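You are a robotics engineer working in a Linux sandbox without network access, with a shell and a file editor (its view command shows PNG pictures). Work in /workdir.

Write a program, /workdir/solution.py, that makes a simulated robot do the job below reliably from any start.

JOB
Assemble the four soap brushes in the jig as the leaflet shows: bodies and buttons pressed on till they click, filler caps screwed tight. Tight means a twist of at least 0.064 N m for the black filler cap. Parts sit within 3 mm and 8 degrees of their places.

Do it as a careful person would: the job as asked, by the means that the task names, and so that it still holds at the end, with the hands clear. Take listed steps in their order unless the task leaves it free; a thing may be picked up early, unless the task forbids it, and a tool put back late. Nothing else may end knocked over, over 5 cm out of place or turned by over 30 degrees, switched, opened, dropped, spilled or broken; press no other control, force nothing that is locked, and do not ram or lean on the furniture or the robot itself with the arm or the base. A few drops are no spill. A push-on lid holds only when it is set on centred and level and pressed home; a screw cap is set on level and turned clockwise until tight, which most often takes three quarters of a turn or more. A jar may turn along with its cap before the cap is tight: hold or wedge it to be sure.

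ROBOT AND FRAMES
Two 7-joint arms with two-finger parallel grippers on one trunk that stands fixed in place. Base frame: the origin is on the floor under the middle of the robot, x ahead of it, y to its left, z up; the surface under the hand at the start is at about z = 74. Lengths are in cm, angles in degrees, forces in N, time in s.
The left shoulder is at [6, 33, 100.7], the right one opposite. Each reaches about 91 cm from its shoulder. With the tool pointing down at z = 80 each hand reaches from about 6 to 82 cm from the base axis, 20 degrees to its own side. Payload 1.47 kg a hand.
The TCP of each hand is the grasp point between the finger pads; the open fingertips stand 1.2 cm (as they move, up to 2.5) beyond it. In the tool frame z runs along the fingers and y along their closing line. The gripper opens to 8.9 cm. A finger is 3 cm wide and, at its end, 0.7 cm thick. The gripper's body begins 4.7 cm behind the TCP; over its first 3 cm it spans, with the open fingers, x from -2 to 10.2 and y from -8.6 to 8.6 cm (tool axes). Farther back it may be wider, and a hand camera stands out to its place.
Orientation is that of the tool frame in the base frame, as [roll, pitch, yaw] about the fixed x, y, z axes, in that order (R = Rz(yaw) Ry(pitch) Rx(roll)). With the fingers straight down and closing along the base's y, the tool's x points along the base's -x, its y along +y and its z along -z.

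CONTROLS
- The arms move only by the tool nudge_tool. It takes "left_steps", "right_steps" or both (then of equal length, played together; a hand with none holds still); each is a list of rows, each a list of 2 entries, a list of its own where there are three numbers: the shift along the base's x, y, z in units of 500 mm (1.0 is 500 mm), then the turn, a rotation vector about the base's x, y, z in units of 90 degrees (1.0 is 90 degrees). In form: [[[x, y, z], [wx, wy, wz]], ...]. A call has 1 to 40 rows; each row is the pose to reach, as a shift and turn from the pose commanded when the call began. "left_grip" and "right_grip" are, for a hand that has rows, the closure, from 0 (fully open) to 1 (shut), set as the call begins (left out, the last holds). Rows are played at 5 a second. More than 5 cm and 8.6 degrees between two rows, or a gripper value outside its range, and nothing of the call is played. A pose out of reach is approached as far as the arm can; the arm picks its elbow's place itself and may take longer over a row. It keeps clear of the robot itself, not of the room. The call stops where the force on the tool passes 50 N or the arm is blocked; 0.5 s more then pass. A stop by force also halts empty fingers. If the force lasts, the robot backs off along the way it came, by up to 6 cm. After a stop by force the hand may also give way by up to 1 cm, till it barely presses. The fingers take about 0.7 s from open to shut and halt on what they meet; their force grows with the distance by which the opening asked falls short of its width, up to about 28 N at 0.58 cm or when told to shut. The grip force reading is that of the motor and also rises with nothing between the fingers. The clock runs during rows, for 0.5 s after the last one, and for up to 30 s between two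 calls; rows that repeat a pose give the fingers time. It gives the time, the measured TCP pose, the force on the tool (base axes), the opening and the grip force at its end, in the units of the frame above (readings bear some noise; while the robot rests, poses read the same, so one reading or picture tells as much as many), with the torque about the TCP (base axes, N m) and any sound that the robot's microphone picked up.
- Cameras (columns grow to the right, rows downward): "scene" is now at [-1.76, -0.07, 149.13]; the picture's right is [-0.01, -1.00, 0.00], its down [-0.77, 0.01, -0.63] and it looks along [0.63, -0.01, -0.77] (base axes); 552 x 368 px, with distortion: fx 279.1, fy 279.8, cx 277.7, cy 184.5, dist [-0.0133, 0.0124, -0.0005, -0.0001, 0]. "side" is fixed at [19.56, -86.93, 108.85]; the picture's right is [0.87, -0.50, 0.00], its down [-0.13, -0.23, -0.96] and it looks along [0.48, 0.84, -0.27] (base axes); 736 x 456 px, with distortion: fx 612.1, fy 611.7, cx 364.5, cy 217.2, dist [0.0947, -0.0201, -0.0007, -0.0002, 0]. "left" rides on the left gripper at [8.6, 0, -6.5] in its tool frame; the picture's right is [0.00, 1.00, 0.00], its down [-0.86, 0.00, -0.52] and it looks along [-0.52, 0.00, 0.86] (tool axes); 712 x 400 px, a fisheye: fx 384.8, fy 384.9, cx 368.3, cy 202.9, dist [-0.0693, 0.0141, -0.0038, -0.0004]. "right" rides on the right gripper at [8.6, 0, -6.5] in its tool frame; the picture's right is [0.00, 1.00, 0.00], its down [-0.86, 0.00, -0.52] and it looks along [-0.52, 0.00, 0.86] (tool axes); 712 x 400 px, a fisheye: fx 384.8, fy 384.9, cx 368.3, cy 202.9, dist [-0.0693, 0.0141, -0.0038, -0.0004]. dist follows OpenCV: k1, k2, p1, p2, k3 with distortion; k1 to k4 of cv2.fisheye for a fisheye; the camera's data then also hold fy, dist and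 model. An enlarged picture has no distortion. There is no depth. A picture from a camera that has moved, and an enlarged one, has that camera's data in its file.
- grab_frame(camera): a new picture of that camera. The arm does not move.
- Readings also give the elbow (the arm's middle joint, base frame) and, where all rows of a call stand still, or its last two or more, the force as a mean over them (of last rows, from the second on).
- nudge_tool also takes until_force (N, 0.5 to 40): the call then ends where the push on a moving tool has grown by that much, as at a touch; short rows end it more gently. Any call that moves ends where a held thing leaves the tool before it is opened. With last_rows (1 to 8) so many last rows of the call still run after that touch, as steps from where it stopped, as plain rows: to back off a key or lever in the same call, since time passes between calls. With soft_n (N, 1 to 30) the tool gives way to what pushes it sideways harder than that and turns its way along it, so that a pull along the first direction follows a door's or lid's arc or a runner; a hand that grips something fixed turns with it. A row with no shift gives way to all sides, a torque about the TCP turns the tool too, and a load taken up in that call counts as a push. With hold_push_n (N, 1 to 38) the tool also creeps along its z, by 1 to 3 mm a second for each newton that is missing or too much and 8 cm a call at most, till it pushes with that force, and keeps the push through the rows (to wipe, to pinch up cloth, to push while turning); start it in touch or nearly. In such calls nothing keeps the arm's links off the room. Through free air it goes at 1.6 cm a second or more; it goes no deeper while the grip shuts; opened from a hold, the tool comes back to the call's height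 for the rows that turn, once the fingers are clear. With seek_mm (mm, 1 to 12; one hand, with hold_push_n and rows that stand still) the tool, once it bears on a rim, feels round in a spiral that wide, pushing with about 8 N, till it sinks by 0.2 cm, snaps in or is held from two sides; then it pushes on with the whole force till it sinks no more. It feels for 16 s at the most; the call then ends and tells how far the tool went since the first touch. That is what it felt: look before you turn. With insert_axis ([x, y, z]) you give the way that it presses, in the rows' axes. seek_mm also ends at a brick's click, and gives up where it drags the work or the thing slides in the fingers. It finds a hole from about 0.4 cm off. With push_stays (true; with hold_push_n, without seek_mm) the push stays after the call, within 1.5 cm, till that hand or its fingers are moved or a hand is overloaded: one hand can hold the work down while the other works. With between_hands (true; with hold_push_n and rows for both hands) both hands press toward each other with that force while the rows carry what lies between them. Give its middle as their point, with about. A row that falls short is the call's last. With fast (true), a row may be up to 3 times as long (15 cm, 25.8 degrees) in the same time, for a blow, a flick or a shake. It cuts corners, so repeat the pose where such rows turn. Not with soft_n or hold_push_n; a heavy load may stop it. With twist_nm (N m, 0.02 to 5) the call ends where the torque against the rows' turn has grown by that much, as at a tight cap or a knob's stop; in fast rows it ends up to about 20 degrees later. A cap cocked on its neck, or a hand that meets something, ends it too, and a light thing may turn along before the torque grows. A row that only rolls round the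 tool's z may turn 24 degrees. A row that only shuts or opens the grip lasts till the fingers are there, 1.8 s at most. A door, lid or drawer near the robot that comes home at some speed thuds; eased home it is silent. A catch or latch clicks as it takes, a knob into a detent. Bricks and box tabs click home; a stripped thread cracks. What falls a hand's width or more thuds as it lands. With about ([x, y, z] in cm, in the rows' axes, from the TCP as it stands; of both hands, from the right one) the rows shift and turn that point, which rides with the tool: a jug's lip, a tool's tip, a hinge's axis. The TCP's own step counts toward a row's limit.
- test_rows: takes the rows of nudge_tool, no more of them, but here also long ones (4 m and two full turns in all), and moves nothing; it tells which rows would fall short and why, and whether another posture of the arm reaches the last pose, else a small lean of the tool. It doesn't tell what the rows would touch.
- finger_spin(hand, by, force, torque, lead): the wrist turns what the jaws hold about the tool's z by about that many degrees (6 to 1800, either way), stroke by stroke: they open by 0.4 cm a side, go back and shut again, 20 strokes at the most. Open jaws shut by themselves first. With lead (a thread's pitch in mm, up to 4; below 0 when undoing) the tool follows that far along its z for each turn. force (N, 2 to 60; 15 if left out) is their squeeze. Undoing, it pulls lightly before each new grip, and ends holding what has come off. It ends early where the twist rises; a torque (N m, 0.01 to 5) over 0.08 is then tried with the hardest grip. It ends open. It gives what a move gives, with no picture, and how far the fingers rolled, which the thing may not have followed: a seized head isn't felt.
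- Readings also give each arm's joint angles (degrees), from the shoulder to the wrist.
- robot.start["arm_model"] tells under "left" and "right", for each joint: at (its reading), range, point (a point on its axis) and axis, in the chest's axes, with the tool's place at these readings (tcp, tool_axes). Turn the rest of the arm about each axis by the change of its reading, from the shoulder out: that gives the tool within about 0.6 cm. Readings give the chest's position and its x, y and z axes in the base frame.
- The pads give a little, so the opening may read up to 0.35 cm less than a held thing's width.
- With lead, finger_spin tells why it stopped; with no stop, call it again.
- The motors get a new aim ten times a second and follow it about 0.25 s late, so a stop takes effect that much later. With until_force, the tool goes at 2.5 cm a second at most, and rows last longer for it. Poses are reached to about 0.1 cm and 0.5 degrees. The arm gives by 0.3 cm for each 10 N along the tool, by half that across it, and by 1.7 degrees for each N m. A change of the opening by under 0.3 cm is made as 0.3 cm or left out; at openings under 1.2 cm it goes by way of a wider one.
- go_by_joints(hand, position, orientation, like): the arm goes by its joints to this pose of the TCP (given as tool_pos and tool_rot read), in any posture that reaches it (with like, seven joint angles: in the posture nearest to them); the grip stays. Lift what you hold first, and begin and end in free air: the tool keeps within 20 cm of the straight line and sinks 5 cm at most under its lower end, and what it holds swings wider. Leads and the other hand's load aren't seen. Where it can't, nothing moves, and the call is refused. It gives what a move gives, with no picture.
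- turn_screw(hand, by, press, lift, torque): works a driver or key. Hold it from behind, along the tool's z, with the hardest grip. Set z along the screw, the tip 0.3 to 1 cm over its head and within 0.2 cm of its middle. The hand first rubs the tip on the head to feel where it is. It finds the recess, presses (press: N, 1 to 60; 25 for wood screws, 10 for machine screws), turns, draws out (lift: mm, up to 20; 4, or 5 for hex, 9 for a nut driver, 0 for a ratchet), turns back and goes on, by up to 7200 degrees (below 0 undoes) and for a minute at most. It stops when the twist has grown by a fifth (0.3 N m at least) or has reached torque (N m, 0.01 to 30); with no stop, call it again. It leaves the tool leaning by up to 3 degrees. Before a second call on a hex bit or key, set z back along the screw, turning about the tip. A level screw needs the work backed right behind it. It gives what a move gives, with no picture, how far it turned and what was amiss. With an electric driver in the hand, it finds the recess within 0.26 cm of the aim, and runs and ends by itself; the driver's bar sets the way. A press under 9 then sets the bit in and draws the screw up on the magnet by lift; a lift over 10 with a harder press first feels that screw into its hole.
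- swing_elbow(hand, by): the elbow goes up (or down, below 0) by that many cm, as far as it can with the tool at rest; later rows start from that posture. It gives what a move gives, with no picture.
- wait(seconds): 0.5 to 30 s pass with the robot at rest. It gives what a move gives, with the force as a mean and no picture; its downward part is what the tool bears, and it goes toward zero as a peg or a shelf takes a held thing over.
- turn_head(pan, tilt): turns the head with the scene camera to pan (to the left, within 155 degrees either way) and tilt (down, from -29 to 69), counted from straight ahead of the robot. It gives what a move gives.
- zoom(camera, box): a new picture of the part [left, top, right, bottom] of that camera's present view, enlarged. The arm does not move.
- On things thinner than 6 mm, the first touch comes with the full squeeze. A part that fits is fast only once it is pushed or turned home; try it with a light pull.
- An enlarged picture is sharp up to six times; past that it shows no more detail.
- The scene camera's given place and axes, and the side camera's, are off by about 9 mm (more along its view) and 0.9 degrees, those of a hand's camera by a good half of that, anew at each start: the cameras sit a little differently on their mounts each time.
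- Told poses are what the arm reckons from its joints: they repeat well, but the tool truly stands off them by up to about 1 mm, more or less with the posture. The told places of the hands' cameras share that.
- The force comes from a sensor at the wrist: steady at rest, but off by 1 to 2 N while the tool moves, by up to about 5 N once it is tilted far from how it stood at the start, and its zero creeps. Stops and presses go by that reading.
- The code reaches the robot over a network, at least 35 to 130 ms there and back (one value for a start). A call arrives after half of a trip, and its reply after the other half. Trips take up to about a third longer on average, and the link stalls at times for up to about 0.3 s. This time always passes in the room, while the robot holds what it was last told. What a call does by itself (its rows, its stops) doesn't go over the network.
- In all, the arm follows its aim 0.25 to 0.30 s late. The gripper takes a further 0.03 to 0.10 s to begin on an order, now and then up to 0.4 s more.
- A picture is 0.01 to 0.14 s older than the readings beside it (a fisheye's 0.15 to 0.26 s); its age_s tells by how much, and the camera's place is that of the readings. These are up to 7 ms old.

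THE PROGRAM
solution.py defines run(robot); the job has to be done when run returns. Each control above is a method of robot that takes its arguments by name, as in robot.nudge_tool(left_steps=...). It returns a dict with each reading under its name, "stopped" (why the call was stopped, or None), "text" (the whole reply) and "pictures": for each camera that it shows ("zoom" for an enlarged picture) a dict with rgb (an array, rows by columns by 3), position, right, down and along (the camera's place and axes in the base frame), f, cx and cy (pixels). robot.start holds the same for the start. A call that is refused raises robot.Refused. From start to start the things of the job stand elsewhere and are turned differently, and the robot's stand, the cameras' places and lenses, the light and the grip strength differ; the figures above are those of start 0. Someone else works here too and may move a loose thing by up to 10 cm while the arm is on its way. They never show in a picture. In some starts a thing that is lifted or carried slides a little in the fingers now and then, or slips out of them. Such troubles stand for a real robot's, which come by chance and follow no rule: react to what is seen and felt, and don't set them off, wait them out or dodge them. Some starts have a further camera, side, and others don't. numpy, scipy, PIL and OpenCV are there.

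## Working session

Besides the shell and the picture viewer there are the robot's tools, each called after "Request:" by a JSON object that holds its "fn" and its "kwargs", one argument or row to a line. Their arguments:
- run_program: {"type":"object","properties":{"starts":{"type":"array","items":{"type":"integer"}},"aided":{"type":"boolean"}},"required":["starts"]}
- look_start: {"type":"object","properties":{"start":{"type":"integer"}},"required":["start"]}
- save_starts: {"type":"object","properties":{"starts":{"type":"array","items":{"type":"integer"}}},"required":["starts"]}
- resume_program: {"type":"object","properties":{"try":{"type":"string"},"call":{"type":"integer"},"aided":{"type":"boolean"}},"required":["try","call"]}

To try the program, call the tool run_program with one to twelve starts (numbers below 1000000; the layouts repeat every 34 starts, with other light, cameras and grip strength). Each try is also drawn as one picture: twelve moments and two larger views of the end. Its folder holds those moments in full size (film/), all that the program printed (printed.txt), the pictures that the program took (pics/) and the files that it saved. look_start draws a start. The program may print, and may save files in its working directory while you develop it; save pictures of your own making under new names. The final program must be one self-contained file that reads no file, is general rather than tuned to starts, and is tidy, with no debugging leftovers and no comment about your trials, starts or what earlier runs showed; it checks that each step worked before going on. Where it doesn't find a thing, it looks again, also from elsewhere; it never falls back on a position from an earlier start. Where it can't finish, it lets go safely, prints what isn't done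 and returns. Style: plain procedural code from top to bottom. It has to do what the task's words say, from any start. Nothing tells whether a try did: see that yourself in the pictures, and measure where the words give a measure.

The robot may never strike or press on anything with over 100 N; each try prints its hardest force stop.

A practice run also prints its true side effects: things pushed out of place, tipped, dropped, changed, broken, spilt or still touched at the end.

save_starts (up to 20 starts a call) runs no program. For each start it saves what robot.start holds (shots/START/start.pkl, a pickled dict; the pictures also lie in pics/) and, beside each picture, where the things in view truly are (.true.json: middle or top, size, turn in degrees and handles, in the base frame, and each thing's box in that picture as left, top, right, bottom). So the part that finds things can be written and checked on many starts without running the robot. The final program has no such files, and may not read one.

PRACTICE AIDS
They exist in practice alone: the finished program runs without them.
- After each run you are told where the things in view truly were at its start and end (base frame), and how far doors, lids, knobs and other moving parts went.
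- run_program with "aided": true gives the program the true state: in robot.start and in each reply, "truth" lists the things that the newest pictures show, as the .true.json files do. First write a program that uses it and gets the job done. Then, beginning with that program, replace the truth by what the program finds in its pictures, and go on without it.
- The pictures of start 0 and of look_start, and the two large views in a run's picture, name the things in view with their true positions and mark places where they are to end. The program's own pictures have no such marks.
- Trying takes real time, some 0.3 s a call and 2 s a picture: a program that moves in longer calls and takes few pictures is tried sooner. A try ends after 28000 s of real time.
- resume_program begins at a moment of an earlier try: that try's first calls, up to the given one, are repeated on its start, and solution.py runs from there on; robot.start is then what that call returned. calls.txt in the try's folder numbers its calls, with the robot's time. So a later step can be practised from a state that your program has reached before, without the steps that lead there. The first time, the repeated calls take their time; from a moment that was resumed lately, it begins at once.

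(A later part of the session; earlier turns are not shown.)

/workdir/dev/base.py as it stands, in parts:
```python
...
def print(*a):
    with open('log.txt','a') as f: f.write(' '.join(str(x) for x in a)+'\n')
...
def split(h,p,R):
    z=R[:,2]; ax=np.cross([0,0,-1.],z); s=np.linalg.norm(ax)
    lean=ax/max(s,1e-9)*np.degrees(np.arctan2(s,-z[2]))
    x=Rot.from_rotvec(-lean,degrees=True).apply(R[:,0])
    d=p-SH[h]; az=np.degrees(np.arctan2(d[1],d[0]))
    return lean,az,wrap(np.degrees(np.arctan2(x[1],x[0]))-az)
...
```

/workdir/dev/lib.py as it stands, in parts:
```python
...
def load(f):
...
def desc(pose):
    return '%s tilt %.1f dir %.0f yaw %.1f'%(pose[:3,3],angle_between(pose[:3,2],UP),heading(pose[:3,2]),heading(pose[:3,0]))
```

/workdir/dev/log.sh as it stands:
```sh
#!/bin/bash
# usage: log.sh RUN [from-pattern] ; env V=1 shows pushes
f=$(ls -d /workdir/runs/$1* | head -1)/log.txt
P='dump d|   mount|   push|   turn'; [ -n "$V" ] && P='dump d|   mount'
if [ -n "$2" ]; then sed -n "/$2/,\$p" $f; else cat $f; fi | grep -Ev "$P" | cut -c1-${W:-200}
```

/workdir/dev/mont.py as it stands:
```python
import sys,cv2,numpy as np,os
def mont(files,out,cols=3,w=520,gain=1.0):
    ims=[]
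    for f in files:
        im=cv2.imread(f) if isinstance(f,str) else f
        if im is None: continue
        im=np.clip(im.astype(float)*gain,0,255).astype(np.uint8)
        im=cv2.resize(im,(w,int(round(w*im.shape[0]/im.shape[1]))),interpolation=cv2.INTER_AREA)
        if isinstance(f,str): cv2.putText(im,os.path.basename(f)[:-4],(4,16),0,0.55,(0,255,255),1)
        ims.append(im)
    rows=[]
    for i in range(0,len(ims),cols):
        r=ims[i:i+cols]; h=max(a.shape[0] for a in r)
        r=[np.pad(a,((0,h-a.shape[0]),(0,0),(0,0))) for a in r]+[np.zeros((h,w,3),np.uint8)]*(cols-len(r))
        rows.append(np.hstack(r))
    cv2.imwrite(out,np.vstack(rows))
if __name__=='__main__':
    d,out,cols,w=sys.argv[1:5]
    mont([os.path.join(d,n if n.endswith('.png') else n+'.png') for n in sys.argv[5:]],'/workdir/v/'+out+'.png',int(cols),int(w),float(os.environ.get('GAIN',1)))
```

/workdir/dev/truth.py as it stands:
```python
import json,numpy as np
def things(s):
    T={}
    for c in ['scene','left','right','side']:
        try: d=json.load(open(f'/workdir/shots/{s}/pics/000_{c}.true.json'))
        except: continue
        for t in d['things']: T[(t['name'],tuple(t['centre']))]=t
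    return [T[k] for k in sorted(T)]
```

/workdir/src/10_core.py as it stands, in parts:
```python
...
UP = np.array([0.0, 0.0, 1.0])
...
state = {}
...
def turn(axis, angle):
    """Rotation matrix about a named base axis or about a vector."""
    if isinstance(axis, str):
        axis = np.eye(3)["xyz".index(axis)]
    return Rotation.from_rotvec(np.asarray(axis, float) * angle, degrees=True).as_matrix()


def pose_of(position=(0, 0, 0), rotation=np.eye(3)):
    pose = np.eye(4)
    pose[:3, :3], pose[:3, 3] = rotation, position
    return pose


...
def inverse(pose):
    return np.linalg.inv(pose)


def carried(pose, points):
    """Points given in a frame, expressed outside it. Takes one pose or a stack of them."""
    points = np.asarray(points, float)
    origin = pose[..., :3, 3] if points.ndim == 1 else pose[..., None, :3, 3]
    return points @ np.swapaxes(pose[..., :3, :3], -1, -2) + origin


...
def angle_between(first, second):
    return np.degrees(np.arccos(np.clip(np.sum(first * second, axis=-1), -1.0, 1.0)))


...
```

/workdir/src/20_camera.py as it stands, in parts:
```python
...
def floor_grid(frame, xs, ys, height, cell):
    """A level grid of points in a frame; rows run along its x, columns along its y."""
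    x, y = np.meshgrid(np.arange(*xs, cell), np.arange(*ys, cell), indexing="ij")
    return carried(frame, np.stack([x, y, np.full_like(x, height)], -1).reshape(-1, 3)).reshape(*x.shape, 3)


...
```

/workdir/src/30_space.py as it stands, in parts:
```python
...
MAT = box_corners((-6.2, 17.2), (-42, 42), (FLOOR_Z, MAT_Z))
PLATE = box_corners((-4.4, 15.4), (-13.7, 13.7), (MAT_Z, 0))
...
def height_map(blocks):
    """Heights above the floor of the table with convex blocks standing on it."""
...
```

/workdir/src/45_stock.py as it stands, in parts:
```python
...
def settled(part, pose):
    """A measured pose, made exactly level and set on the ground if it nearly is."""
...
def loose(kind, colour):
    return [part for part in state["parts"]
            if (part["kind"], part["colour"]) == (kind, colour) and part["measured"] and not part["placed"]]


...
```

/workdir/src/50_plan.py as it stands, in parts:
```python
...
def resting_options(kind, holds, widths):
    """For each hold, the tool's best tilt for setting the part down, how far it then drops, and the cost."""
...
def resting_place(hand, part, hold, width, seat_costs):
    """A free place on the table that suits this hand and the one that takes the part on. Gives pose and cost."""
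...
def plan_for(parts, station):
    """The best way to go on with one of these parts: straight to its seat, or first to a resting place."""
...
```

```bash
cd /workdir && python - <<'E'
import pickle,glob,numpy as np
np.set_printoptions(precision=0,suppress=True,linewidth=200)
for s in (0,3,11):
    fs=sorted(glob.glob(f'runs/015_start{s}/c_*.pkl'),key=lambda f:pickle.load(open(f,'rb'))[1])
    print('==',s)
    for f in fs:
        st,c=pickle.load(open(f,'rb')); r=st['reply']; h=st['busy']
        print(f.split('c_')[-1][:-4].ljust(9),*[ '%s %s %s el %s |'%(k[0],np.array(r[k+'_tool_pos']),np.array(r[k+'_joint angles']),np.array(r[k+'_elbow'])) for k in ('left','right') if k==h or h is None])
E
head -5 runs/015_start3/calls.txt | cut -c1-300
```

```text
== 0
pad0      r [ 69. -46.  83.] [-48.  61.  60.  75. -52.  73. -50.] el [ 27. -50. 113.] |
pad1      r [61.  9. 83.] [ 14.  64.  50.  56. -47.  76.  56.] el [ 32. -22. 110.] |
pad2      r [61.  3. 83.] [ -2.  49.  50.  89. -57.  55.  67.] el [ 30. -30. 117.] |
pad3      r [61. -4. 83.] [-12.  40.  50. 105. -64.  43.  72.] el [ 28. -34. 121.] |
body0     l [ 34.  48. 103.] [-61. -43.  22. 142.  23.  73. -49.] el [ -0.  18. 125.] | r [ 34. -48. 103.] [-138.   68.  136.  139.  -43.   89.   14.] el [-11. -53. 115.] |
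body1     r [62.  9. 86.] [ 22.  62.  37.  46. -33.  79.  18.] el [ 31. -20. 111.] |
body2     l [62.  3. 86.] [ 15.  40.  18.  80. -13.  62.   6.] el [ 27.  26. 120.] |
body3     l [61. -4. 85.] [ 25.  46.  14.  70. -12.  65.  40.] el [ 28.  21. 117.] |
plunger0  l [ 34.  48. 103.] [ -6. -42. -19. 143. -10.  69. -19.] el [-10.  33. 126.] | r [ 34. -48. 103.] [-38. -40.   5. 143.   9.  69. -37.] el [ -5. -23. 127.] |
plunger1  r [61.  9. 87.] [ 24.  58.  31.  50. -26.  77.  17.] el [ 30. -20. 112.] |
plunger2  r [61.  3. 87.] [ 11.  48.  35.  70. -27.  69.  16.] el [ 30. -25. 117.] |
plunger3  r [61. -4. 87.] [  2.  41.  37.  83. -26.  64.  13.] el [ 28. -29. 120.] |
button0   l [ 34.  48. 103.] [ -6. -43. -20. 143. -10.  69. -19.] el [-10.  33. 126.] | r [ 34. -48. 103.] [-39. -40.   6. 143.  10.  69. -37.] el [ -5. -23. 127.] |
button1   r [61.  9. 87.] [ 25.  58.  29.  50. -24.  77.  16.] el [ 30. -19. 112.] |
button2   r [61.  3. 87.] [ 15.  46.  29.  70. -22.  69.  14.] el [ 29. -24. 118.] |
button3   r [61. -4. 86.] [  6.  39.  30.  84. -21.  64.  -6.] el [ 28. -28. 121.] |
cap0      l [ 34.  48. 103.] [  9. -47. -30. 142. -20.  72. -10.] el [-12.  38. 124.] | r [ 34. -48. 103.] [ 32. -60. -42. 140. -36.  82.   6.] el [-12. -48. 119.] |
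cap1      l [72.  9. 87.] [ 27.  52. -11.  57.   6.  67.  41.] el [ 30.  22. 115.] |
cap2      l [73.  3. 87.] [ 12.  57.  20.  52.  -4.  64. -54.] el [ 32.  26. 112.] |
cap3      l [43. 41. 96.] [-71. -30.  52. 135.  25.  66. -22.] el [  6.  21. 128.] |
== 3
pad0      l [59. 53. 83.] [-13.  28.  -8. 103.   5.  50.  71.] el [ 24.  38. 124.] |
pad1      l [66. 24. 83.] [ 4. 32.  6. 96. -4. 49. 11.] el [ 26.  31. 123.] |
pad2      r [65. 18. 83.] [ 89.  85. -71.  75.  45.  23.  42.] el [ 12.  -4. 102.] |
pad3      r [66. 11. 83.] [ 39.  58. -16.  58.  43.  58. -79.] el [ 28. -17. 112.] |
body0     r [ 65. -16.  82.] [ 44.  32. -22. 114.  82.   4. -68.] el [ 22. -21. 123.] |
body1     l [67. 24. 86.] [ 8. 34.  0. 87. -0. 58. -7.] el [ 27.  30. 122.] |
body2     l [67. 18. 86.] [12. 37.  2. 83. -2. 60.  0.] el [ 27.  28. 121.] |
body3     l [66. 11. 84.] [18. 40.  2. 81. -2. 59. 21.] el [ 28.  26. 120.] |
plunger0  l [ 34.  48. 103.] [-10. -42. -16. 143.  -7.  68. -21.] el [-10.  32. 126.] | r [ 34. -48. 103.] [ 23. -54. -38. 141. -30.  77.   0.] el [-12. -44. 121.] |
plunger1  l [66. 24. 87.] [ 3. 32.  6. 90. -4. 59. -4.] el [ 26.  31. 123.] |
plunger2  l [66. 18. 87.] [ 9. 35.  7. 85. -4. 60.  2.] el [ 27.  29. 122.] |
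plunger3  l [66. 11. 87.] [13. 39. 10. 78. -7. 63.  9.] el [ 28.  27. 120.] |
button0   l [ 34.  48. 103.] [-17. -41. -11. 143.  -3.  68. -25.] el [ -9.  30. 126.] | r [ 34. -48. 103.] [ 60. -85. -44. 137. -55. 106.  27.] el [ -5. -60. 107.] |
button1   l [66. 24. 86.] [ -4.  27.  13. 102.  -7.  43.  -3.] el [ 24.  33. 124.] |
button2   l [65. 18. 86.] [ 4. 34. 12. 88. -8. 59.  4.] el [ 26.  30. 122.] |
button3   l [66. 11. 87.] [  7.  40.  19.  78. -13.  64.  12.] el [ 28.  29. 120.] |
cap0      l [ 34.  48. 103.] [-56. -42.  18. 142.  20.  72. -47.] el [ -1.  19. 126.] | r [ 34. -48. 103.] [ 64. -88. -43. 136. -57. 110.  29.] el [ -4. -61. 105.] |
cap1      l [77. 24. 87.] [-144.  -68.  116.   53.   52.   76.   37.] el [ 31.  20. 109.] |
cap2      l [69. 19. 85.] [-130.  -35.  144.  111.   74.   12.  -57.] el [ 21.  20. 122.] |
cap3      l [69. 19. 85.] [-130.  -35.  144.  111.   74.   12.  -57.] el [ 21.  20. 122.] |
== 11
pad0      r [ 71. -37.  84.] [-148.  -59.  121.   75.   50.   73.   50.] el [ 31. -23. 114.] |
pad1      r [61. 15. 83.] [-104.  -69.  117.   64.   52.   61.   23.] el [ 18.  -7. 109.] |
pad2      r [60.  8. 83.] [-82. -70. 114. 101.  60.  21.  16.] el [  7.  -4. 109.] |
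pad3      r [61.  1. 83.] [-90. -57. 116. 103.  58.  32.   3.] el [ 11.  -7. 115.] |
body0     l [ 34.  48. 103.] [-62. -43.  23. 142.  24.  73. -50.] el [ -0.  17. 125.] | r [ 34. -48. 103.] [-67. -45.  26. 142.  26.  74. -53.] el [  1. -16. 125.] |
body1     l [61. 14. 84.] [-21.  39.  49.  98. -34.  59.  40.] el [ 27.  37. 121.] |
body2     l [62.  8. 86.] [-13.  46.  52.  86. -38.  66.  16.] el [ 30.  34. 119.] |
body3     l [62.  1. 86.] [ -2.  51.  50.  76. -39.  71.  20.] el [ 31.  30. 116.] |
plunger0  l [ 34.  48. 103.] [-140.   66.  136.  140.  -42.   87.   12.] el [-11.  52. 116.] | r [ 34. -48. 103.] [-66. -45.  26. 142.  26.  74. -53.] el [  1. -16. 125.] |
plunger1  l [61. 14. 87.] [-26.  42.  58.  95. -39.  65.  27.] el [ 28.  39. 120.] |
plunger2  r [61.  8. 87.] [ 11.  64.  57.  54. -49.  82.  25.] el [ 32. -23. 111.] |
plunger3  r [61.  1. 87.] [ -2.  56.  58.  72. -46.  76.  24.] el [ 32. -29. 115.] |
button0   l [ 34.  48. 103.] [-142.   64.  136.  140.  -40.   86.   11.] el [-11.  51. 117.] | r [ 34. -48. 103.] [-138.   69.  136.  139.  -44.   90.   15.] el [-11. -53. 115.] |
button1   l [61. 14. 87.] [-121.  -38.  129.   95.   33.   63.  -16.] el [ 20.  17. 122.] |
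button2   r [61.  8. 86.] [ 11.  67.  62.  53. -55.  85.  26.] el [ 33. -23. 110.] |
button3   r [61.  1. 87.] [ -4.  60.  64.  71. -52.  79.  26.] el [ 33. -30. 114.] |
cap0      l [ 34.  48. 103.] [-144.   63.  137.  140.  -39.   84.   10.] el [-12.  50. 118.] | r [ 34. -48. 103.] [-132.   74.  135.  138.  -48.   95.   19.] el [ -9. -56. 112.] |
cap1      l [72. 15. 86.] [-144.  -53.  143.   65.   35.   69.  -55.] el [ 29.  20. 115.] |
cap2      l [73.  8. 87.] [-130.  -60.  127.   64.   47.   65.  -11.] el [ 26.  15. 113.] |
cap3      r [72.  1. 87.] [  6.  69.  63.  52. -74.  76.  69.] el [ 34. -26. 109.] |
1 5.0 s nudge_tool
2 6.2 s nudge_tool
3 11.2 s nudge_tool
4 12.4 s nudge_tool
5 12.4 s grab_frame
```

```bash
cd /workdir && V=1 W=190 dev/log.sh 015_start0 "CHECKPOINT cap2" | head -50; python - <<'E'
import pickle,glob
st,c=pickle.load(open('runs/015_start0/c_cap2.pkl','rb')); print(st['reply']['text'])
E
```

```text
1386.3 #967 CHECKPOINT cap2 call 967 real 2693 pics 157
1386.3 #967 PLAN cap 2 right cost 3.65 True [ 55.55 -32.77  75.57] tool 10.00 point [0.  0.  0.7] in tool [-0.9   0.    2.11]
1395.9 #970 hover cap right [ 55.57 -32.79  74.87] tilt 0.0 dir -107 yaw 1.8 moved [ 0.02 -0.02  0.  ] share 0.81 | err [-16.83 -35.59  -5.43] true tilt 0 yaw 66.0
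1398.9 #972 down False [-0.01 -0.01 -0.  ] [ 0.4 -0.  -0.2]
1399.9 #973 shut 2.13 28.0 [ 0.4 -0.  -0.2]
1404.5 #976 in hand [71.21 -7.58 83.26] tilt 1.1 dir -125 yaw 75.2 moved [-0.02  0.    0.02] share 0.86 | err [ -1.19 -10.39   2.96] true tilt 0 yaw 66.0
1404.5 #976 support [61.19 -3.62 78.27] tilt 0.0 dir -95 yaw -0.0 moved [ 0.18  0.11 -0.  ] share 0.89 | err [0.04 0.08 0.07] true tilt 0 yaw 0.0
1406.2 #977   above | cap [72.4, 2.8, 81.0] tilt 0 yaw 66.0
1406.2 #977      push [72.17 -4.02 86.23] [ 0. -0. -0.] room 3.36 False
1407.0 #978      push [72.2  -4.07 85.98] [ 0.5  0.4 -0.2] room 3.11 False
1407.8 #979      push [72.2  -4.11 85.77] [ 0.4  0.2 -0.1] room 2.90 False
1408.5 #980      push [72.21 -4.1  85.56] [ 0.5  0.2 -0.2] room 2.69 False
1409.3 #981      push [72.21 -4.11 85.35] [ 0.4  0.1 -0.2] room 2.48 False
1410.0 #982      push [72.2  -4.11 85.14] [0.3 0.  0.1] room 2.27 False
1410.8 #983      push [72.24 -4.08 84.93] [ 0.1  0.3 -0.3] room 2.06 False
1411.6 #984      push [72.22 -4.11 84.7 ] [ 0.3  0.3 -0.1] room 1.83 False
1412.4 #985      push [72.23 -4.09 84.49] [ 0.4  0.1 -0.1] room 1.62 False
1413.1 #986      push [72.21 -4.1  84.29] [ 0.2  0.2 -0.1] room 1.42 False
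1413.9 #987      push [72.22 -4.11 84.04] [ 0.5  0.3 -0.2] room 1.17 False
1414.7 #988      push [72.19 -4.08 83.91] [0.3 0.4 0.2] room 1.04 False
1415.4 #989      push [72.2  -4.08 83.9 ] [-0.2  0.1  2.9] room 1.03 False
1416.2 #990      push [72.21 -4.07 83.9 ] [-0.7 -0.3  4. ] room 1.03 False
1416.2 #990 peck cap (0, 0) height 0.73 gave way [-0.33 -1.01]
1418.4 #993 in hand [71.09 -7.63 83.23] tilt 0.3 dir -64 yaw 75.0 moved [-0.02  0.01  0.01] share 0.85 | err [ -1.31 -10.44   2.93] true tilt 0 yaw 66.0
1418.4 #993 support [61.15 -3.57 78.27] tilt 0.0 dir -91 yaw 0.1 moved [ 0.15  0.16 -0.  ] share 0.88 | err [-0.1   0.15  0.07] true tilt 0 yaw 0.0
1420.0 #994   above | cap [72.4, 2.8, 81.0] tilt 0 yaw 66.0
1420.0 #994      push [72.1  -4.05 86.15] [0. 0. 0.] room 3.28 False
1420.7 #995      push [72.12 -4.11 85.91] [-0.2  0.1  0.1] room 3.04 False
1421.5 #996      push [72.11 -4.12 85.69] [-0.4 -0.1  0. ] room 2.82 False
1422.3 #997      push [72.1  -4.11 85.46] [-0.1  0.1  0.1] room 2.59 False
1423.0 #998      push [72.09 -4.11 85.24] [-0.1 -0.1 -0.1] room 2.37 False
1423.8 #999      push [72.09 -4.12 85.04] [-0.2 -0.1 -0.1] room 2.17 False
1424.6 #1000      push [72.09 -4.1  84.82] [-0.3  0.1 -0.1] room 1.95 False
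1425.3 #1001      push [72.11 -4.1  84.62] [-0.2 -0.  -0.1] room 1.75 False
1426.1 #1002      push [72.1  -4.1  84.51] [-0.2 -0.   0.1] room 1.64 False
1426.9 #1003      push [72.11 -4.11 84.26] [-0.2 -0.1  0. ] room 1.39 False
1427.7 #1004      push [72.11 -4.08 84.06] [-0.1 -0.1 -0.1] room 1.19 False
1428.4 #1005      push [72.12 -4.08 83.92] [-0.4  0.4  0.8] room 1.05 False
1429.2 #1006      push [72.13 -4.08 83.91] [-0.8  0.   2.9] room 1.04 False
1430.0 #1007      push [72.15 -4.07 83.91] [-1.  -0.3  4.4] room 1.04 False
1430.0 #1007 peck cap (0, 0) height 0.74 gave way [-0.37 -1.12]
1431.5 #1009   above | cap [72.4, 2.8, 81.0] tilt 0 yaw 66.0
1431.5 #1009      push [72.18 -3.63 83.91] [ 0.  0. -0.] room 1.04 False
1432.3 #1010      push [72.19 -3.63 83.91] [-0.4  0.   2.4] room 1.04 False
1433.0 #1011      push [72.19 -3.63 83.91] [-0.9  -0.39  3.8 ] room 1.04 False
1433.0 #1011 peck cap (0.16, 0) height 0.74 gave way [-0.37 -0.84]
1434.6 #1013   above | cap [72.4, 2.9, 81.0] tilt 0 yaw 66.0
1434.6 #1013      push [72.22 -3.59 83.91] [ 0.  0. -0.] room 1.04 False
1435.3 #1014      push [72.21 -3.6  83.91] [1.31 0.91 1.71] room 1.04 False
1436.1 #1015      push [72.24 -3.56 83.88] [-0.9  -0.99  4.1 ] room 1.01 False
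clock: 1386.3
left_tool_pos: [72.53, 2.63, 86.64]
left_tool_rot: [179.3, -14.9, -76.9]
left_contact_force: [0.3, -0.2, 0.6]
left_mean force: [0.13, -0.37, 0.61]
left_ft_torque: [0.06, 0.06, -0.03]
left_width: 3.08
left_finger_force: 0.1
left_joint angles: [11.5, 57.2, 19.6, 52.2, -4.1, 64.2, -54.2]
left_elbow: [32.41, 25.79, 112.42]
right_tool_pos: [34.04, -47.85, 103.01]
right_tool_rot: [179.9, -10.0, 0.2]
right_contact_force: [-0.2, -0.9, 1.2]
right_mean force: [-0.14, -0.96, 1.18]
right_ft_torque: [0.13, 0.01, 0.01]
right_width: 3.48
right_finger_force: 0.0
right_joint angles: [31.3, -59.6, -41.4, 140.5, -36.0, 81.2, 6.2]
right_elbow: [-12.1, -48.09, 118.91]
left joints allow a turn about the tool's z of: [130.0, -240.0]
chest position: [0.01, -0.02, 100.7]
chest axes: [[1.0, 0.0, 0.0], [0.0, 1.0, 0.0], [0.0, 0.0, 1.0]]
head pan, tilt: [-0.5, 50.7]
```

```bash
cd /workdir && V=1 W=190 dev/log.sh 015_start20 "CHECKPOINT button0" | sed -n '1,/CHECKPOINT button1/p' | tail -50
```

```text
1213.7 #747      push [50.65  8.65 84.63] [ 0.1 -0.  -0.1] room 1.79 False
1214.6 #748      push [50.69  8.64 84.45] [ 0.3 -0.   0.3] room 1.61 False
1215.4 #749      push [50.66  8.68 84.21] [-0.2 -0.1 -0.1] room 1.37 False
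1216.2 #750      push [50.65  8.6  84.01] [-0.2 -0.2 -0.1] room 1.17 False
1217.0 #751      push [50.65  8.62 83.96] [-0.3 -0.3  1.8] room 1.12 False
1217.8 #752      push [50.65  8.64 83.96] [-0.7 -0.8  3.8] room 1.12 False
1217.8 #752 peck button (0, 0) height 0.82 gave way [-0.44 -0.93]
1219.5 #754   above | button [50.7, 8.6, 81.7] tilt 1 yaw 52.0
1219.5 #754      push [50.69  8.72 83.93] [ 0.  0. -0.] room 1.09 False
1220.3 #755      push [50.72  8.78 83.94] [-0.6 -0.9  1.4] room 1.10 False
1221.1 #756      push [50.74  8.79 83.93] [-0.99 -1.28  3.81] room 1.09 False
1221.9 #757      push [50.75  8.8  83.92] [-0.69 -0.98  3.81] room 1.08 False
1222.7 #758      push [50.74  8.76 83.92] [0.71 0.42 3.51] room 1.08 False
1222.7 #758 peck button (0.16, 0) height 0.78 gave way [-0.43 -0.95]
1224.4 #760   above | button [50.7, 8.7, 81.7] tilt 1 yaw 52.0
1224.4 #760      push [50.76  8.8  83.92] [-0. -0.  0.] room 1.08 False
1225.2 #761      push [50.76  8.83 83.9 ] [-0.9 -0.9  3. ] room 1.06 False
1226.0 #762      push [50.77  8.82 83.9 ] [-1.   -0.59  4.3 ] room 1.06 False
1226.0 #762 peck button (-0.16, 0) height 0.76 gave way [-0.24 -0.62]
1227.7 #764   above | button [50.8, 8.7, 81.7] tilt 1 yaw 52.0
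1227.7 #764      push [50.85  8.82 83.93] [ 0.  0. -0.] room 1.09 False
1228.5 #765      push [50.86  8.82 83.92] [ 0.51 -0.69  2.81] room 1.08 False
1229.3 #766      push [50.87  8.83 83.92] [ 0.71 -0.49  2.61] room 1.08 False
1230.1 #767      push [50.89  8.85 83.91] [ 0.22 -0.97  4.31] room 1.07 False
1230.1 #767 peck button (0, 0.14) height 0.77 gave way [-0.07 -0.79]
1231.8 #769   above | button [50.9, 8.8, 81.7] tilt 0 yaw 52.0
1231.8 #769      push [50.91  8.85 83.88] [0. 0. 0.] room 1.04 False
1232.6 #770      push [50.93  8.86 83.84] [-1.11 -0.16  2.11] room 1.00 False
1233.4 #771      push [50.89  8.87 83.73] [-1.43 -0.69  2.1 ] room 0.89 False
1234.2 #772      push [50.89  8.82 83.54] [-1.95 -1.37  0.4 ] room 0.70 False
1235.0 #773      push [50.85  8.81 83.31] [-1.83 -2.31  1.59] room 0.47 False
1235.8 #774      push [50.87  8.81 83.31] [-2.03 -2.71  3.79] room 0.47 False
1236.7 #775      push [50.87  8.78 83.3 ] [ 0.31 -0.48  2.91] room 0.46 False
1237.5 #776      push [50.87  8.79 83.3 ] [-0.5 -2.3  4.8] room 0.46 False
1238.3 #777      push [50.87  8.77 83.29] [ 0.31 -0.48  4.51] room 0.45 False
1238.3 #777 peck button (0, -0.14) height 0.15 gave way [-0.34 -0.73]
1238.3 #777      push [50.87  8.77 83.29] [ 0.31 -0.48  4.51] room 0.45 False
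1239.1 #778      push [50.88  8.77 83.27] [-0.18 -1.26  7.21] room 0.43 False
1239.9 #779      push [50.9   8.75 83.22] [-0.78 -2.15  9.71] room 0.38 False
1240.8 #780      push [50.9   8.79 82.97] [-0.08 -1.95 10.41] room 0.13 False
1241.6 #781      push [50.89  8.78 82.97] [ 1.17 -0.63 12.52] room 0.13 False
1242.4 #782      push [50.91  8.77 82.77] [ 0.38 -0.2  12.44] room -0.07 False
1246.7 #786 seated? [50.99  8.67 80.29] tilt 0.5 dir -10 yaw 60.1 off [ 0.12 -0.05  0.08] share 0.49 | err [ 0.09  0.17 -0.36] true tilt 29 yaw 48.0
1248.3 #788 seated? [50.97  8.64 80.48] tilt 0.1 dir -42 yaw 60.1 off [ 0.1  -0.09  0.27] share 0.49 | err [ 0.08  0.14 -0.17] true tilt 29 yaw 48.0
1248.3 #788 NOT SEATED
1260.0 #793 locate button orange left [50.98  8.64 81.13] 3 -> [51.02  8.84 80.71] tilt 29.5 dir -114 yaw -61.0 share 0.93 | err [-0.01  0.05 -0.03] true tilt 29 yaw 48.0
1267.9 #797 locate button orange left [50.89  8.55 81.27] 1.70 -> [51.04  8.76 80.68] tilt 26.0 dir -116 yaw 5.2 share 0.81 | err [ 0.02  0.   -0.03] true tilt 29 yaw 48.0
1267.9 #797 NO PLAN button 0 4
1267.9 #797 RESULT button 0 False
1267.9 #797 CHECKPOINT button1 call 797 real 2195 pics 204
```

```bash
cd /workdir && W=200 dev/log.sh 015_start17 | sed -n '/ 78[0-9]\.. #/,/1090\.. #/p' | grep -E "PLAN|SET DOWN|locate|RESULT|shut" | head -48 | cut -c1-200
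```

```text
 796.4 #611 RESULT button 2 True
 796.4 #611 PLAN button 3 right cost 23.51 False [ 64.72 -35.84  74.63] tool 50.00 point [0.   0.   0.65] in tool [-1.2   0.    2.38]
 806.0 #616 shut 2.2 28.7 [-0.3  0.2 -0. ]
 807.0 #617 SET DOWN [42.66 -6.09 76.48] tilt 105.0 dir -45 yaw -44.9 17.27
 827.6 #630 locate button orange right [43.07 -6.57 76.17] 3 -> [43.57 -7.1  75.53] tilt 174.1 dir -91 yaw 57.4 share 0.77 | err [-12.44 -13.57  -6.01] true tilt 0 yaw -147.0
 835.4 #634 locate button orange right [43.56 -7.17 74.63] 1.70 -> [43.59 -7.14 75.5 ] tilt 174.4 dir -109 yaw 60.1 share 0.76 | err [-12.44 -13.6   -6.05] true tilt 0 yaw -147.0
 835.4 #634 PLAN button 3 right cost 27.33 False [43.56 -7.2  74.63] tool 50.00 point [0.   0.   0.65] in tool [-1.2   0.    2.38]
 844.9 #639 shut 2.24 28.1 [-0.3  0.   0.1]
 845.8 #640 SET DOWN [42.66 -6.09 76.48] tilt 104.9 dir -45 yaw -45.6 17.47
 865.1 #654 locate button orange right [43.11 -6.5  76.13] 3 -> [43.66 -7.05 75.54] tilt 173.9 dir -85 yaw -175.4 share 0.77 | err [-12.33 -13.51  -6.01] true tilt 0 yaw -147.0
 872.8 #658 locate button orange right [43.67 -7.11 74.63] 1.70 -> [43.68 -7.07 75.49] tilt 174.1 dir -102 yaw -77.4 share 0.75 | err [-12.33 -13.53  -6.06] true tilt 0 yaw -147.0
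 872.8 #658 PLAN button 3 right cost 30.39 False [43.67 -7.13 74.63] tool 50.00 point [0.   0.   0.65] in tool [-1.2   0.    2.38]
 882.1 #663 shut 2.24 27.9 [ 0.3 -0.1  0.4]
 883.1 #664 SET DOWN [42.66 -6.09 76.48] tilt 105.0 dir -45 yaw -45.3 17.23
 902.7 #678 locate button orange right [43.08 -6.55 76.16] 3 -> [43.9  -7.4  75.48] tilt 174.3 dir -67 yaw -172.5 share 0.75 | err [-12.07 -13.86  -6.06] true tilt 0 yaw -147.0
 910.3 #682 locate button orange right [43.93 -7.46 74.63] 1.70 -> [43.95 -7.36 75.52] tilt 174.3 dir -98 yaw 41.9 share 0.76 | err [-12.06 -13.82  -6.03] true tilt 0 yaw -147.0
 910.3 #682 PLAN button 3 right cost 33.38 False [43.94 -7.42 74.63] tool 50.00 point [0.   0.   0.65] in tool [-1.2   0.    2.38]
 920.0 #687 shut 2.16 27.5 [-0.1 -0.4  0.6]
 920.9 #688 SET DOWN [42.66 -6.09 76.48] tilt 105.0 dir -45 yaw -45.3 17.78
 939.5 #701 locate button orange right [43.16 -6.53 76.23] 3 -> [42.24 -5.83 75.09] tilt 86.1 dir -44 yaw 84.3 share 0.72 | err [-13.29 -12.68  -5.77] true tilt 0 yaw -147.0
 947.1 #705 locate button orange right [42.71 -6.28 75.08] 1.70 -> [43.16 -6.74 75.11] tilt 95.5 dir 137 yaw 49.3 share 0.69 | err [-13.31 -12.7   -5.85] true tilt 0 yaw -147.0
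 947.1 #705 PLAN button 3 left cost 22.62 False [42.69 -6.3  75.08] tool 55.09 point [0.   0.   0.65] in tool [-0.9   0.    2.11]
 962.5 #711 shut 2.24 27.8 [ 0.1 -0.1 -0.1]
 963.5 #712 SET DOWN [43.27  9.27 74.55] tilt 25.1 dir 135 yaw -45.0 4.40
 980.4 #726 locate button orange left [43.09  9.5  74.98] 3 -> [43.41  9.2  75.51] tilt 175.8 dir -179 yaw 179.5 share 0.71 | err [-12.64   2.8   -6.04] true tilt 0 yaw -147.0
 988.5 #730 locate button orange left [43.36  9.2  74.63] 1.70 -> [43.42  9.17 75.48] tilt 174.3 dir 173 yaw -170.0 share 0.76 | err [-12.65   2.78  -6.07] true tilt 0 yaw -147.0
 988.5 #730 PLAN button 3 left cost 39.43 False [43.35  9.18 74.63] tool 50.00 point [0.   0.   0.65] in tool [-1.2   0.    2.38]
 998.9 #735 shut 2.24 28.1 [-0.3 -0.2  0.1]
 999.9 #736 SET DOWN [42.64  5.02 76.48] tilt 104.8 dir 45 yaw 45.3 17.30
1021.2 #751 locate button orange left [43.13  5.42 76.14] 3 -> [44.41  6.71 75.44] tilt 175.3 dir 144 yaw -123.6 share 0.68 | err [-11.64   0.35  -6.11] true tilt 0 yaw -147.0
1028.7 #755 locate button orange left [44.36  6.75 74.63] 1.70 -> [44.44  6.75 75.38] tilt 175.5 dir 162 yaw 167.6 share 0.70 | err [-11.61   0.37  -6.17] true tilt 0 yaw -147.0
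1028.7 #755 PLAN button 3 left cost 42.31 False [44.39  6.77 74.63] tool 50.00 point [0.   0.   0.65] in tool [-1.2   0.    2.38]
1040.8 #760 shut 2.16 27.8 [-0.09  0.   -0.3 ]
1041.7 #761 SET DOWN [42.63  5.02 76.48] tilt 105.0 dir 45 yaw 45.2 17.68
1060.2 #774 locate button orange left [43.1   5.44 76.24] 3 -> [41.87  4.83 75.12] tilt 86.8 dir 44 yaw -49.0 share 0.85 | err [-13.67  -1.12  -5.74] true tilt 0 yaw -147.0
1068.2 #778 locate button orange left [42.33  5.28 75.04] 1.70 -> [41.85  4.84 75.11] tilt 88.7 dir 45 yaw -43.4 share 0.85 | err [-13.69  -1.09  -5.78] true tilt 0 yaw -147.0
1068.2 #778 PLAN button 3 left cost 32.89 False [42.31  5.31 75.05] tool 10.06 point [0.   0.   0.65] in tool [-0.6   0.    2.11]
1076.3 #783 shut 2.24 28.0 [-0.1 -0.1 -0.3]
1077.3 #784 SET DOWN [43.09  1.79 74.63] tilt 30.2 dir -90 yaw -90.0 8.65
1096.7 #797 locate button orange left [43.1   1.45 75.09] 3 -> [42.98  1.42 73.91] tilt 1.2 dir -108 yaw -4.6 share 0.91 | err [-13.03  -4.99  -6.34] true tilt 0 yaw -147.0
1105.5 #801 locate button orange left [42.97  1.41 74.63] 1.70 -> [42.97  1.41 73.89] tilt 1.1 dir -107 yaw -19.8 share 0.92 | err [-13.03  -5.    -6.36] true tilt 0 yaw -147.0
1105.5 #801 PLAN button 3 left cost 0.99 True [42.97  1.4  74.63] tool 0.00 point [0.   0.   0.65] in tool [0.   0.   2.11]
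1116.2 #806 shut 2.2 27.4 [-0.   0.3  0.2]
1145.6 #837 RESULT button 3 True
1149.6 #840 PLAN cap 0 left cost 3.42 True [ 50.63 -11.73  75.58] tool 0.00 point [0.  0.  0.7] in tool [0.   0.   2.11]
1163.9 #845 shut 2.12 28.0 [0.1 0.  0.2]
1258.1 #906 RESULT cap 0 True
1258.1 #906 PLAN cap 1 left cost 3.35 True [ 54.67 -19.34  75.58] tool 5.00 point [0.  0.  0.7] in tool [0.   0.   2.11]
```

```bash
cd /workdir && W=200 dev/log.sh 015_start21 "CHECKPOINT plunger3" | sed -n '1,/RESULT/p' | grep -E "PLAN|SET DOWN|locate|RESULT|shut" | head -44 | cut -c1-200
```

```text
 644.7 #476 PLAN plunger 3 right cost 15.90 False [ 46.58 -13.92  74.57] tool 7.79 point [0.  0.  1.8] in tool [0.   0.   2.38]
 652.6 #481 shut 1.2 28.0 [-0.5  0.  -0.2]
 653.6 #482 SET DOWN [43.35 -9.67 74.67] tilt 89.9 dir 105 yaw -128.6 11.74
 673.0 #496 locate plunger white right [43.06 -8.53 74.56] 3 -> [43.23 -9.9  74.63] tilt 90.8 dir 105 yaw 14.3 share 0.75 | err [ 0.03 -0.04  0.02] true tilt 90 yaw 105.0
 681.0 #500 locate plunger white right [42.93 -8.74 74.57] 1.70 -> [43.23 -9.89 74.76] tilt 93.6 dir 106 yaw 16.5 share 0.80 | err [-0.   -0.04  0.08] true tilt 90 yaw 105.0
 681.0 #500 PLAN plunger 3 right cost 15.70 False [42.9  -8.74 74.57] tool 35.29 point [0.  0.  1.8] in tool [1.2  0.   2.38]
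 692.3 #505 shut 1.2 27.9 [-0.1  0.2  0.1]
 693.3 #506 SET DOWN [43.03  3.28 75.18] tilt 10.1 dir 89 yaw 90.2 7.03
 717.2 #521 locate plunger white left [43.05  3.5  76.23] 3 -> [43.36  2.4  74.72] tilt 90.3 dir -69 yaw 21.5 share 0.73 | err [-0.   -0.02  0.11] true tilt 90 yaw 111.0
 724.9 #525 locate plunger white left [43.8   1.28 74.57] 1.70 -> [43.35  2.43 74.7 ] tilt 90.3 dir -69 yaw 21.2 share 0.79 | err [-0.01  0.01  0.09] true tilt 90 yaw 111.0
 724.9 #525 PLAN plunger 3 left cost 18.33 False [43.79  1.31 74.56] tool 35.13 point [0.  0.  1.8] in tool [1.2  0.   2.38]
 733.8 #530 shut 1.2 27.4 [-0.3 -0.3 -0.3]
 734.8 #531 SET DOWN [43.03 -4.3  75.18] tilt 10.1 dir -89 yaw -90.1 6.94
 759.0 #546 locate plunger white right [43.08 -4.46 76.22] 3 -> [43.12 -4.51 74.74] tilt 91.7 dir 119 yaw 30.0 share 0.78 | err [ 0.04 -0.06  0.11] true tilt 90 yaw -61.0
 766.9 #550 locate plunger white right [42.54 -3.46 74.57] 1.70 -> [43.19 -4.49 74.59] tilt 89.7 dir 119 yaw 28.7 share 0.77 | err [ 0.12 -0.04 -0.  ] true tilt 90 yaw -61.0
 766.9 #550 PLAN plunger 3 right cost 21.80 False [42.62 -3.44 74.57] tool 35.27 point [0.  0.  1.8] in tool [1.2  0.   2.38]
 775.5 #555 shut 1.16 27.9 [ 0.1 -0.   0.3]
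 776.6 #556 SET DOWN [43.03  3.28 75.18] tilt 10.0 dir 90 yaw 89.8 6.77
 799.7 #570 locate plunger white left [43.06  3.49 76.24] 3 -> [43.    3.13 74.71] tilt 89.9 dir -63 yaw 26.9 share 0.78 | err [-0.06 -0.04  0.11] true tilt 90 yaw -63.0
 807.3 #574 locate plunger white left [43.54  2.06 74.56] 1.70 -> [43.    3.15 74.7 ] tilt 89.6 dir -63 yaw 26.7 share 0.80 | err [-0.05 -0.02  0.11] true tilt 90 yaw -63.0
 807.3 #574 PLAN plunger 3 left cost 25.28 False [43.55  2.08 74.57] tool 3.14 point [0.  0.  1.8] in tool [0.   0.   2.23]
 815.8 #579 shut 1.2 28.1 [ 0.3  0.2 -0.3]
 816.8 #580 SET DOWN [41.99  8.09 74.67] tilt 90.0 dir -30 yaw -118.8 10.22
 832.7 #594 locate plunger white left [43.1   7.48 74.57] 3 -> [41.95  7.88 74.64] tilt 89.5 dir -30 yaw 59.3 share 0.80 | err [-0.   -0.01  0.05] true tilt 90 yaw -30.0
 840.2 #598 locate plunger white left [43.    7.29 74.57] 1.70 -> [41.97  7.85 74.73] tilt 89.2 dir -30 yaw 60.9 share 0.75 | err [ 0.01 -0.05  0.14] true tilt 90 yaw -30.0
 840.2 #598 PLAN plunger 3 left cost 28.24 False [43.01  7.25 74.56] tool 4.23 point [0.  0.  1.8] in tool [0.   0.   2.23]
 849.4 #603 shut 1.2 27.6 [ 0.2   0.19 -0.3 ]
 850.4 #604 SET DOWN [42.    8.1  74.67] tilt 89.9 dir -30 yaw -15.8 10.23
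 865.3 #618 locate plunger white left [43.08  7.51 74.53] 3 -> [42.05  7.95 74.68] tilt 89.6 dir -30 yaw 60.5 share 0.77 | err [-0.01 -0.05  0.08] true tilt 90 yaw -30.0
 873.1 #622 locate plunger white left [43.09  7.35 74.57] 1.70 -> [42.08  7.92 74.73] tilt 89.7 dir -30 yaw 60.1 share 0.72 | err [ 0.02 -0.08  0.13] true tilt 90 yaw -30.0
 873.1 #622 PLAN plunger 3 left cost 30.66 False [43.12  7.32 74.55] tool 0.39 point [0.  0.  1.8] in tool [0.   0.   2.11]
 882.6 #627 shut 1.2 28.5 [ 0.2 -0.2  0.4]
 883.6 #628 SET DOWN [41.99  8.09 74.68] tilt 90.1 dir -30 yaw -137.1 10.23
 897.4 #641 locate plunger white left [43.05  7.47 74.58] 3 -> [41.93  7.8  74.69] tilt 89.4 dir -30 yaw 60.7 share 0.77 | err [-0.03 -0.    0.1 ] true tilt 90 yaw -30.0
 904.9 #645 locate plunger white left [42.97  7.2  74.57] 1.70 -> [41.98  7.78 74.69] tilt 88.7 dir -30 yaw 57.5 share 0.68 | err [ 0.02 -0.02  0.12] true tilt 90 yaw -30.0
 904.9 #645 PLAN plunger 3 left cost 33.66 False [43.02  7.18 74.57] tool 0.11 point [0.  0.  1.8] in tool [0.   0.   2.11]
 914.2 #650 shut 1.2 28.5 [ 0.1 -0.2  0. ]
 915.2 #651 SET DOWN [41.99  8.09 74.68] tilt 90.1 dir -30 yaw -164.4 10.23
 930.3 #665 locate plunger white left [43.11  7.44 74.57] 3 -> [42.07  7.99 74.65] tilt 89.8 dir -30 yaw 59.4 share 0.80 | err [ 0.01 -0.02  0.05] true tilt 90 yaw 150.0
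 938.1 #669 locate plunger white left [43.11  7.38 74.57] 1.70 -> [42.06  7.92 74.72] tilt 89.6 dir -30 yaw 58.4 share 0.74 | err [-0.   -0.09  0.13] true tilt 90 yaw 150.0
 938.1 #669 PLAN plunger 3 left cost 38.31 False [43.1   7.31 74.57] tool 6.77 point [0.  0.  1.8] in tool [0.   0.   2.38]
 947.5 #674 shut 1.16 27.9 [-0.   0.2  0. ]
 948.5 #675 SET DOWN [41.99  8.09 74.67] tilt 90.1 dir -30 yaw 109.0 10.23
 962.4 #688 locate plunger white left [43.1   7.48 74.59] 3 -> [42.07  7.95 74.76] tilt 89.6 dir -30 yaw 59.1 share 0.75 | err [ 0.01 -0.05  0.17] true tilt 90 yaw 150.0
```

```bash
cd /workdir && cat > dev/ck.py <<'E'
exec(open('/workdir/dev/lib.py').read())
def ck(f):
    s,c=pickle.load(open('/workdir/runs/'+f,'rb')); state.clear(); state.update(s)
    state['ground']=height_map([carried(state['bench'],b) for b in (MAT,PLATE)])
    state['lowest ground']=cv2.erode(state['ground'],np.ones((9,9)))
    return s
E
cat > dev/x2.py <<'E'
exec(open('/workdir/dev/ck.py').read())
ck('015_start17/c_button3.pkl')
parts=loose('button','orange'); print([desc(p['pose']) for p in parts])
t=time.time(); plan=plan_for(parts,3); print(time.time()-t)
print(plan['cost'],plan['hand'],desc(plan['pick']))
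print(resting_options('button',plan['hold'][None],np.array([plan['width']])))
g,c=resting_place(plan['hand'],plan['part'],plan['hold'],plan['width'],plan['seat costs']); print(desc(g),desc(g@inverse(plan['hold'])),c)
print(state['bench'])
E
python dev/x2.py
```

```text
['[ 64.72 -35.84  75.28] tilt 180.0 dir 43 yaw 4.9']
1.3379638195037842
23.50676570189118 right [ 63.69 -35.65  77.08] tilt 130.0 dir -10 yaw -10.1
(array([-25]), array([0.2]), array([14.45]))
[41.63 -5.05 77.96] tilt 155.0 dir -45 yaw 135.0 [42.66 -6.09 76.48] tilt 105.0 dir -45 yaw -45.0 17.45358363704017
[[ 1.   -0.    0.   56.07]
 [ 0.    1.    0.    9.49]
 [ 0.    0.    1.   76.08]
 [ 0.    0.    0.    1.  ]]
```

```bash
cd /workdir && sed -i 's/np.full_like(x, height)/np.full(x.shape, height)/' src/20_camera.py && cat > dev/x2.py <<'E'
exec(open('/workdir/dev/ck.py').read())
ck('015_start21/c_plunger3.pkl')
part=loose('plunger','white')[0]
for d in (-30,0,60,120,180,-90,-150):
  for spin in (0,7):
    R=turn('z',d)@turn('y',90)@turn('z',spin)
    part['pose']=settled(part,pose_of([42,7.8,74.6],R))
    plan=plan_for([part],3)
    r=resting_options('plunger',plan['hold'][None],np.array([plan['width']]))
    g,c=resting_place(plan['hand'],plan['part'],plan['hold'],plan['width'],plan['seat costs'])
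    print(d,spin,'%.1f'%plan['cost'],plan['hand'],'pick lean %.0f'%angle_between(plan['pick'][:3,2],-UP),'x up %.2f'%plan['pick'][2,0],plan['point'],carried(inverse(plan['hold']),plan['point']),r,desc(g@inverse(plan['hold'])))
E
python dev/x2.py
```

```text
-30 0 13.1 left pick lean 0 x up -0.00 [0.  0.  1.8] [0.   0.   2.11] (array([0]), array([0.]), array([10.])) [41.99  8.09 74.57] tilt 90.0 dir -30 yaw -30.0
-30 7 14.7 left pick lean 7 x up -0.00 [0.  0.  1.8] [0.   0.   2.38] (array([0]), array([0.]), array([10.])) [41.99  8.09 74.57] tilt 90.0 dir -30 yaw -30.0
0 0 13.1 left pick lean 0 x up -0.00 [0.  0.  1.8] [0.   0.   2.11] (array([0]), array([0.]), array([10.])) [41.99  8.09 74.57] tilt 90.0 dir -30 yaw -30.0
0 7 14.8 left pick lean 7 x up -0.00 [0.  0.  1.8] [0.   0.   2.38] (array([0]), array([0.]), array([10.])) [41.99  8.09 74.57] tilt 90.0 dir -30 yaw -30.0
60 0 12.9 left pick lean 30 x up -0.50 [0.  0.  1.8] [0.9  0.   2.38] (array([50]), array([0.21]), array([4.48])) [43.04 -4.3  74.28] tilt 10.0 dir -90 yaw -90.0
60 7 15.1 right pick lean 7 x up -0.00 [0.  0.  1.8] [0.   0.   2.38] (array([0]), array([0.]), array([10.])) [42.   -9.11 74.57] tilt 90.0 dir 30 yaw 30.0
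120 0 13.4 right pick lean 30 x up -0.50 [0.  0.  1.8] [0.9  0.   2.38] (array([50]), array([0.21]), array([4.48])) [43.03  3.28 74.28] tilt 10.0 dir 90 yaw 90.0
120 7 15.6 right pick lean 7 x up -0.00 [0.  0.  1.8] [0.   0.   2.38] (array([0]), array([0.]), array([10.])) [42.   -9.11 74.57] tilt 90.0 dir 30 yaw 30.0
180 0 9.5 right pick lean 55 x up 0.82 [0.  0.  1.8] [-1.2   0.    2.23] (array([-30]), array([0.]), array([2.07])) [43.07 -4.41 74.02] tilt 5.0 dir -105 yaw 75.0
180 7 16.4 left pick lean 8 x up 0.00 [0.  0.  1.8] [0.   0.   2.38] (array([0]), array([0.]), array([10.])) [43.34  8.65 74.57] tilt 90.0 dir -105 yaw 75.0
-90 0 9.1 right pick lean 55 x up 0.82 [0.  0.  1.8] [-1.2   0.    2.23] (array([-30]), array([0.]), array([2.07])) [43.07 -4.41 74.02] tilt 5.0 dir -105 yaw 75.0
-90 7 15.0 left pick lean 8 x up -0.00 [0.  0.  1.8] [0.   0.   2.38] (array([0]), array([0.]), array([10.])) [41.99  8.09 74.57] tilt 90.0 dir -30 yaw -30.0
-150 0 9.8 right pick lean 55 x up 0.82 [0.  0.  1.8] [-1.2   0.    2.23] (array([-30]), array([0.]), array([2.07])) [43.07 -4.41 74.02] tilt 5.0 dir -105 yaw 75.0
-150 7 16.7 left pick lean 8 x up 0.00 [0.  0.  1.8] [0.   0.   2.38] (array([0]), array([0.]), array([10.])) [43.34  8.65 74.57] tilt 90.0 dir -105 yaw 75.0
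```

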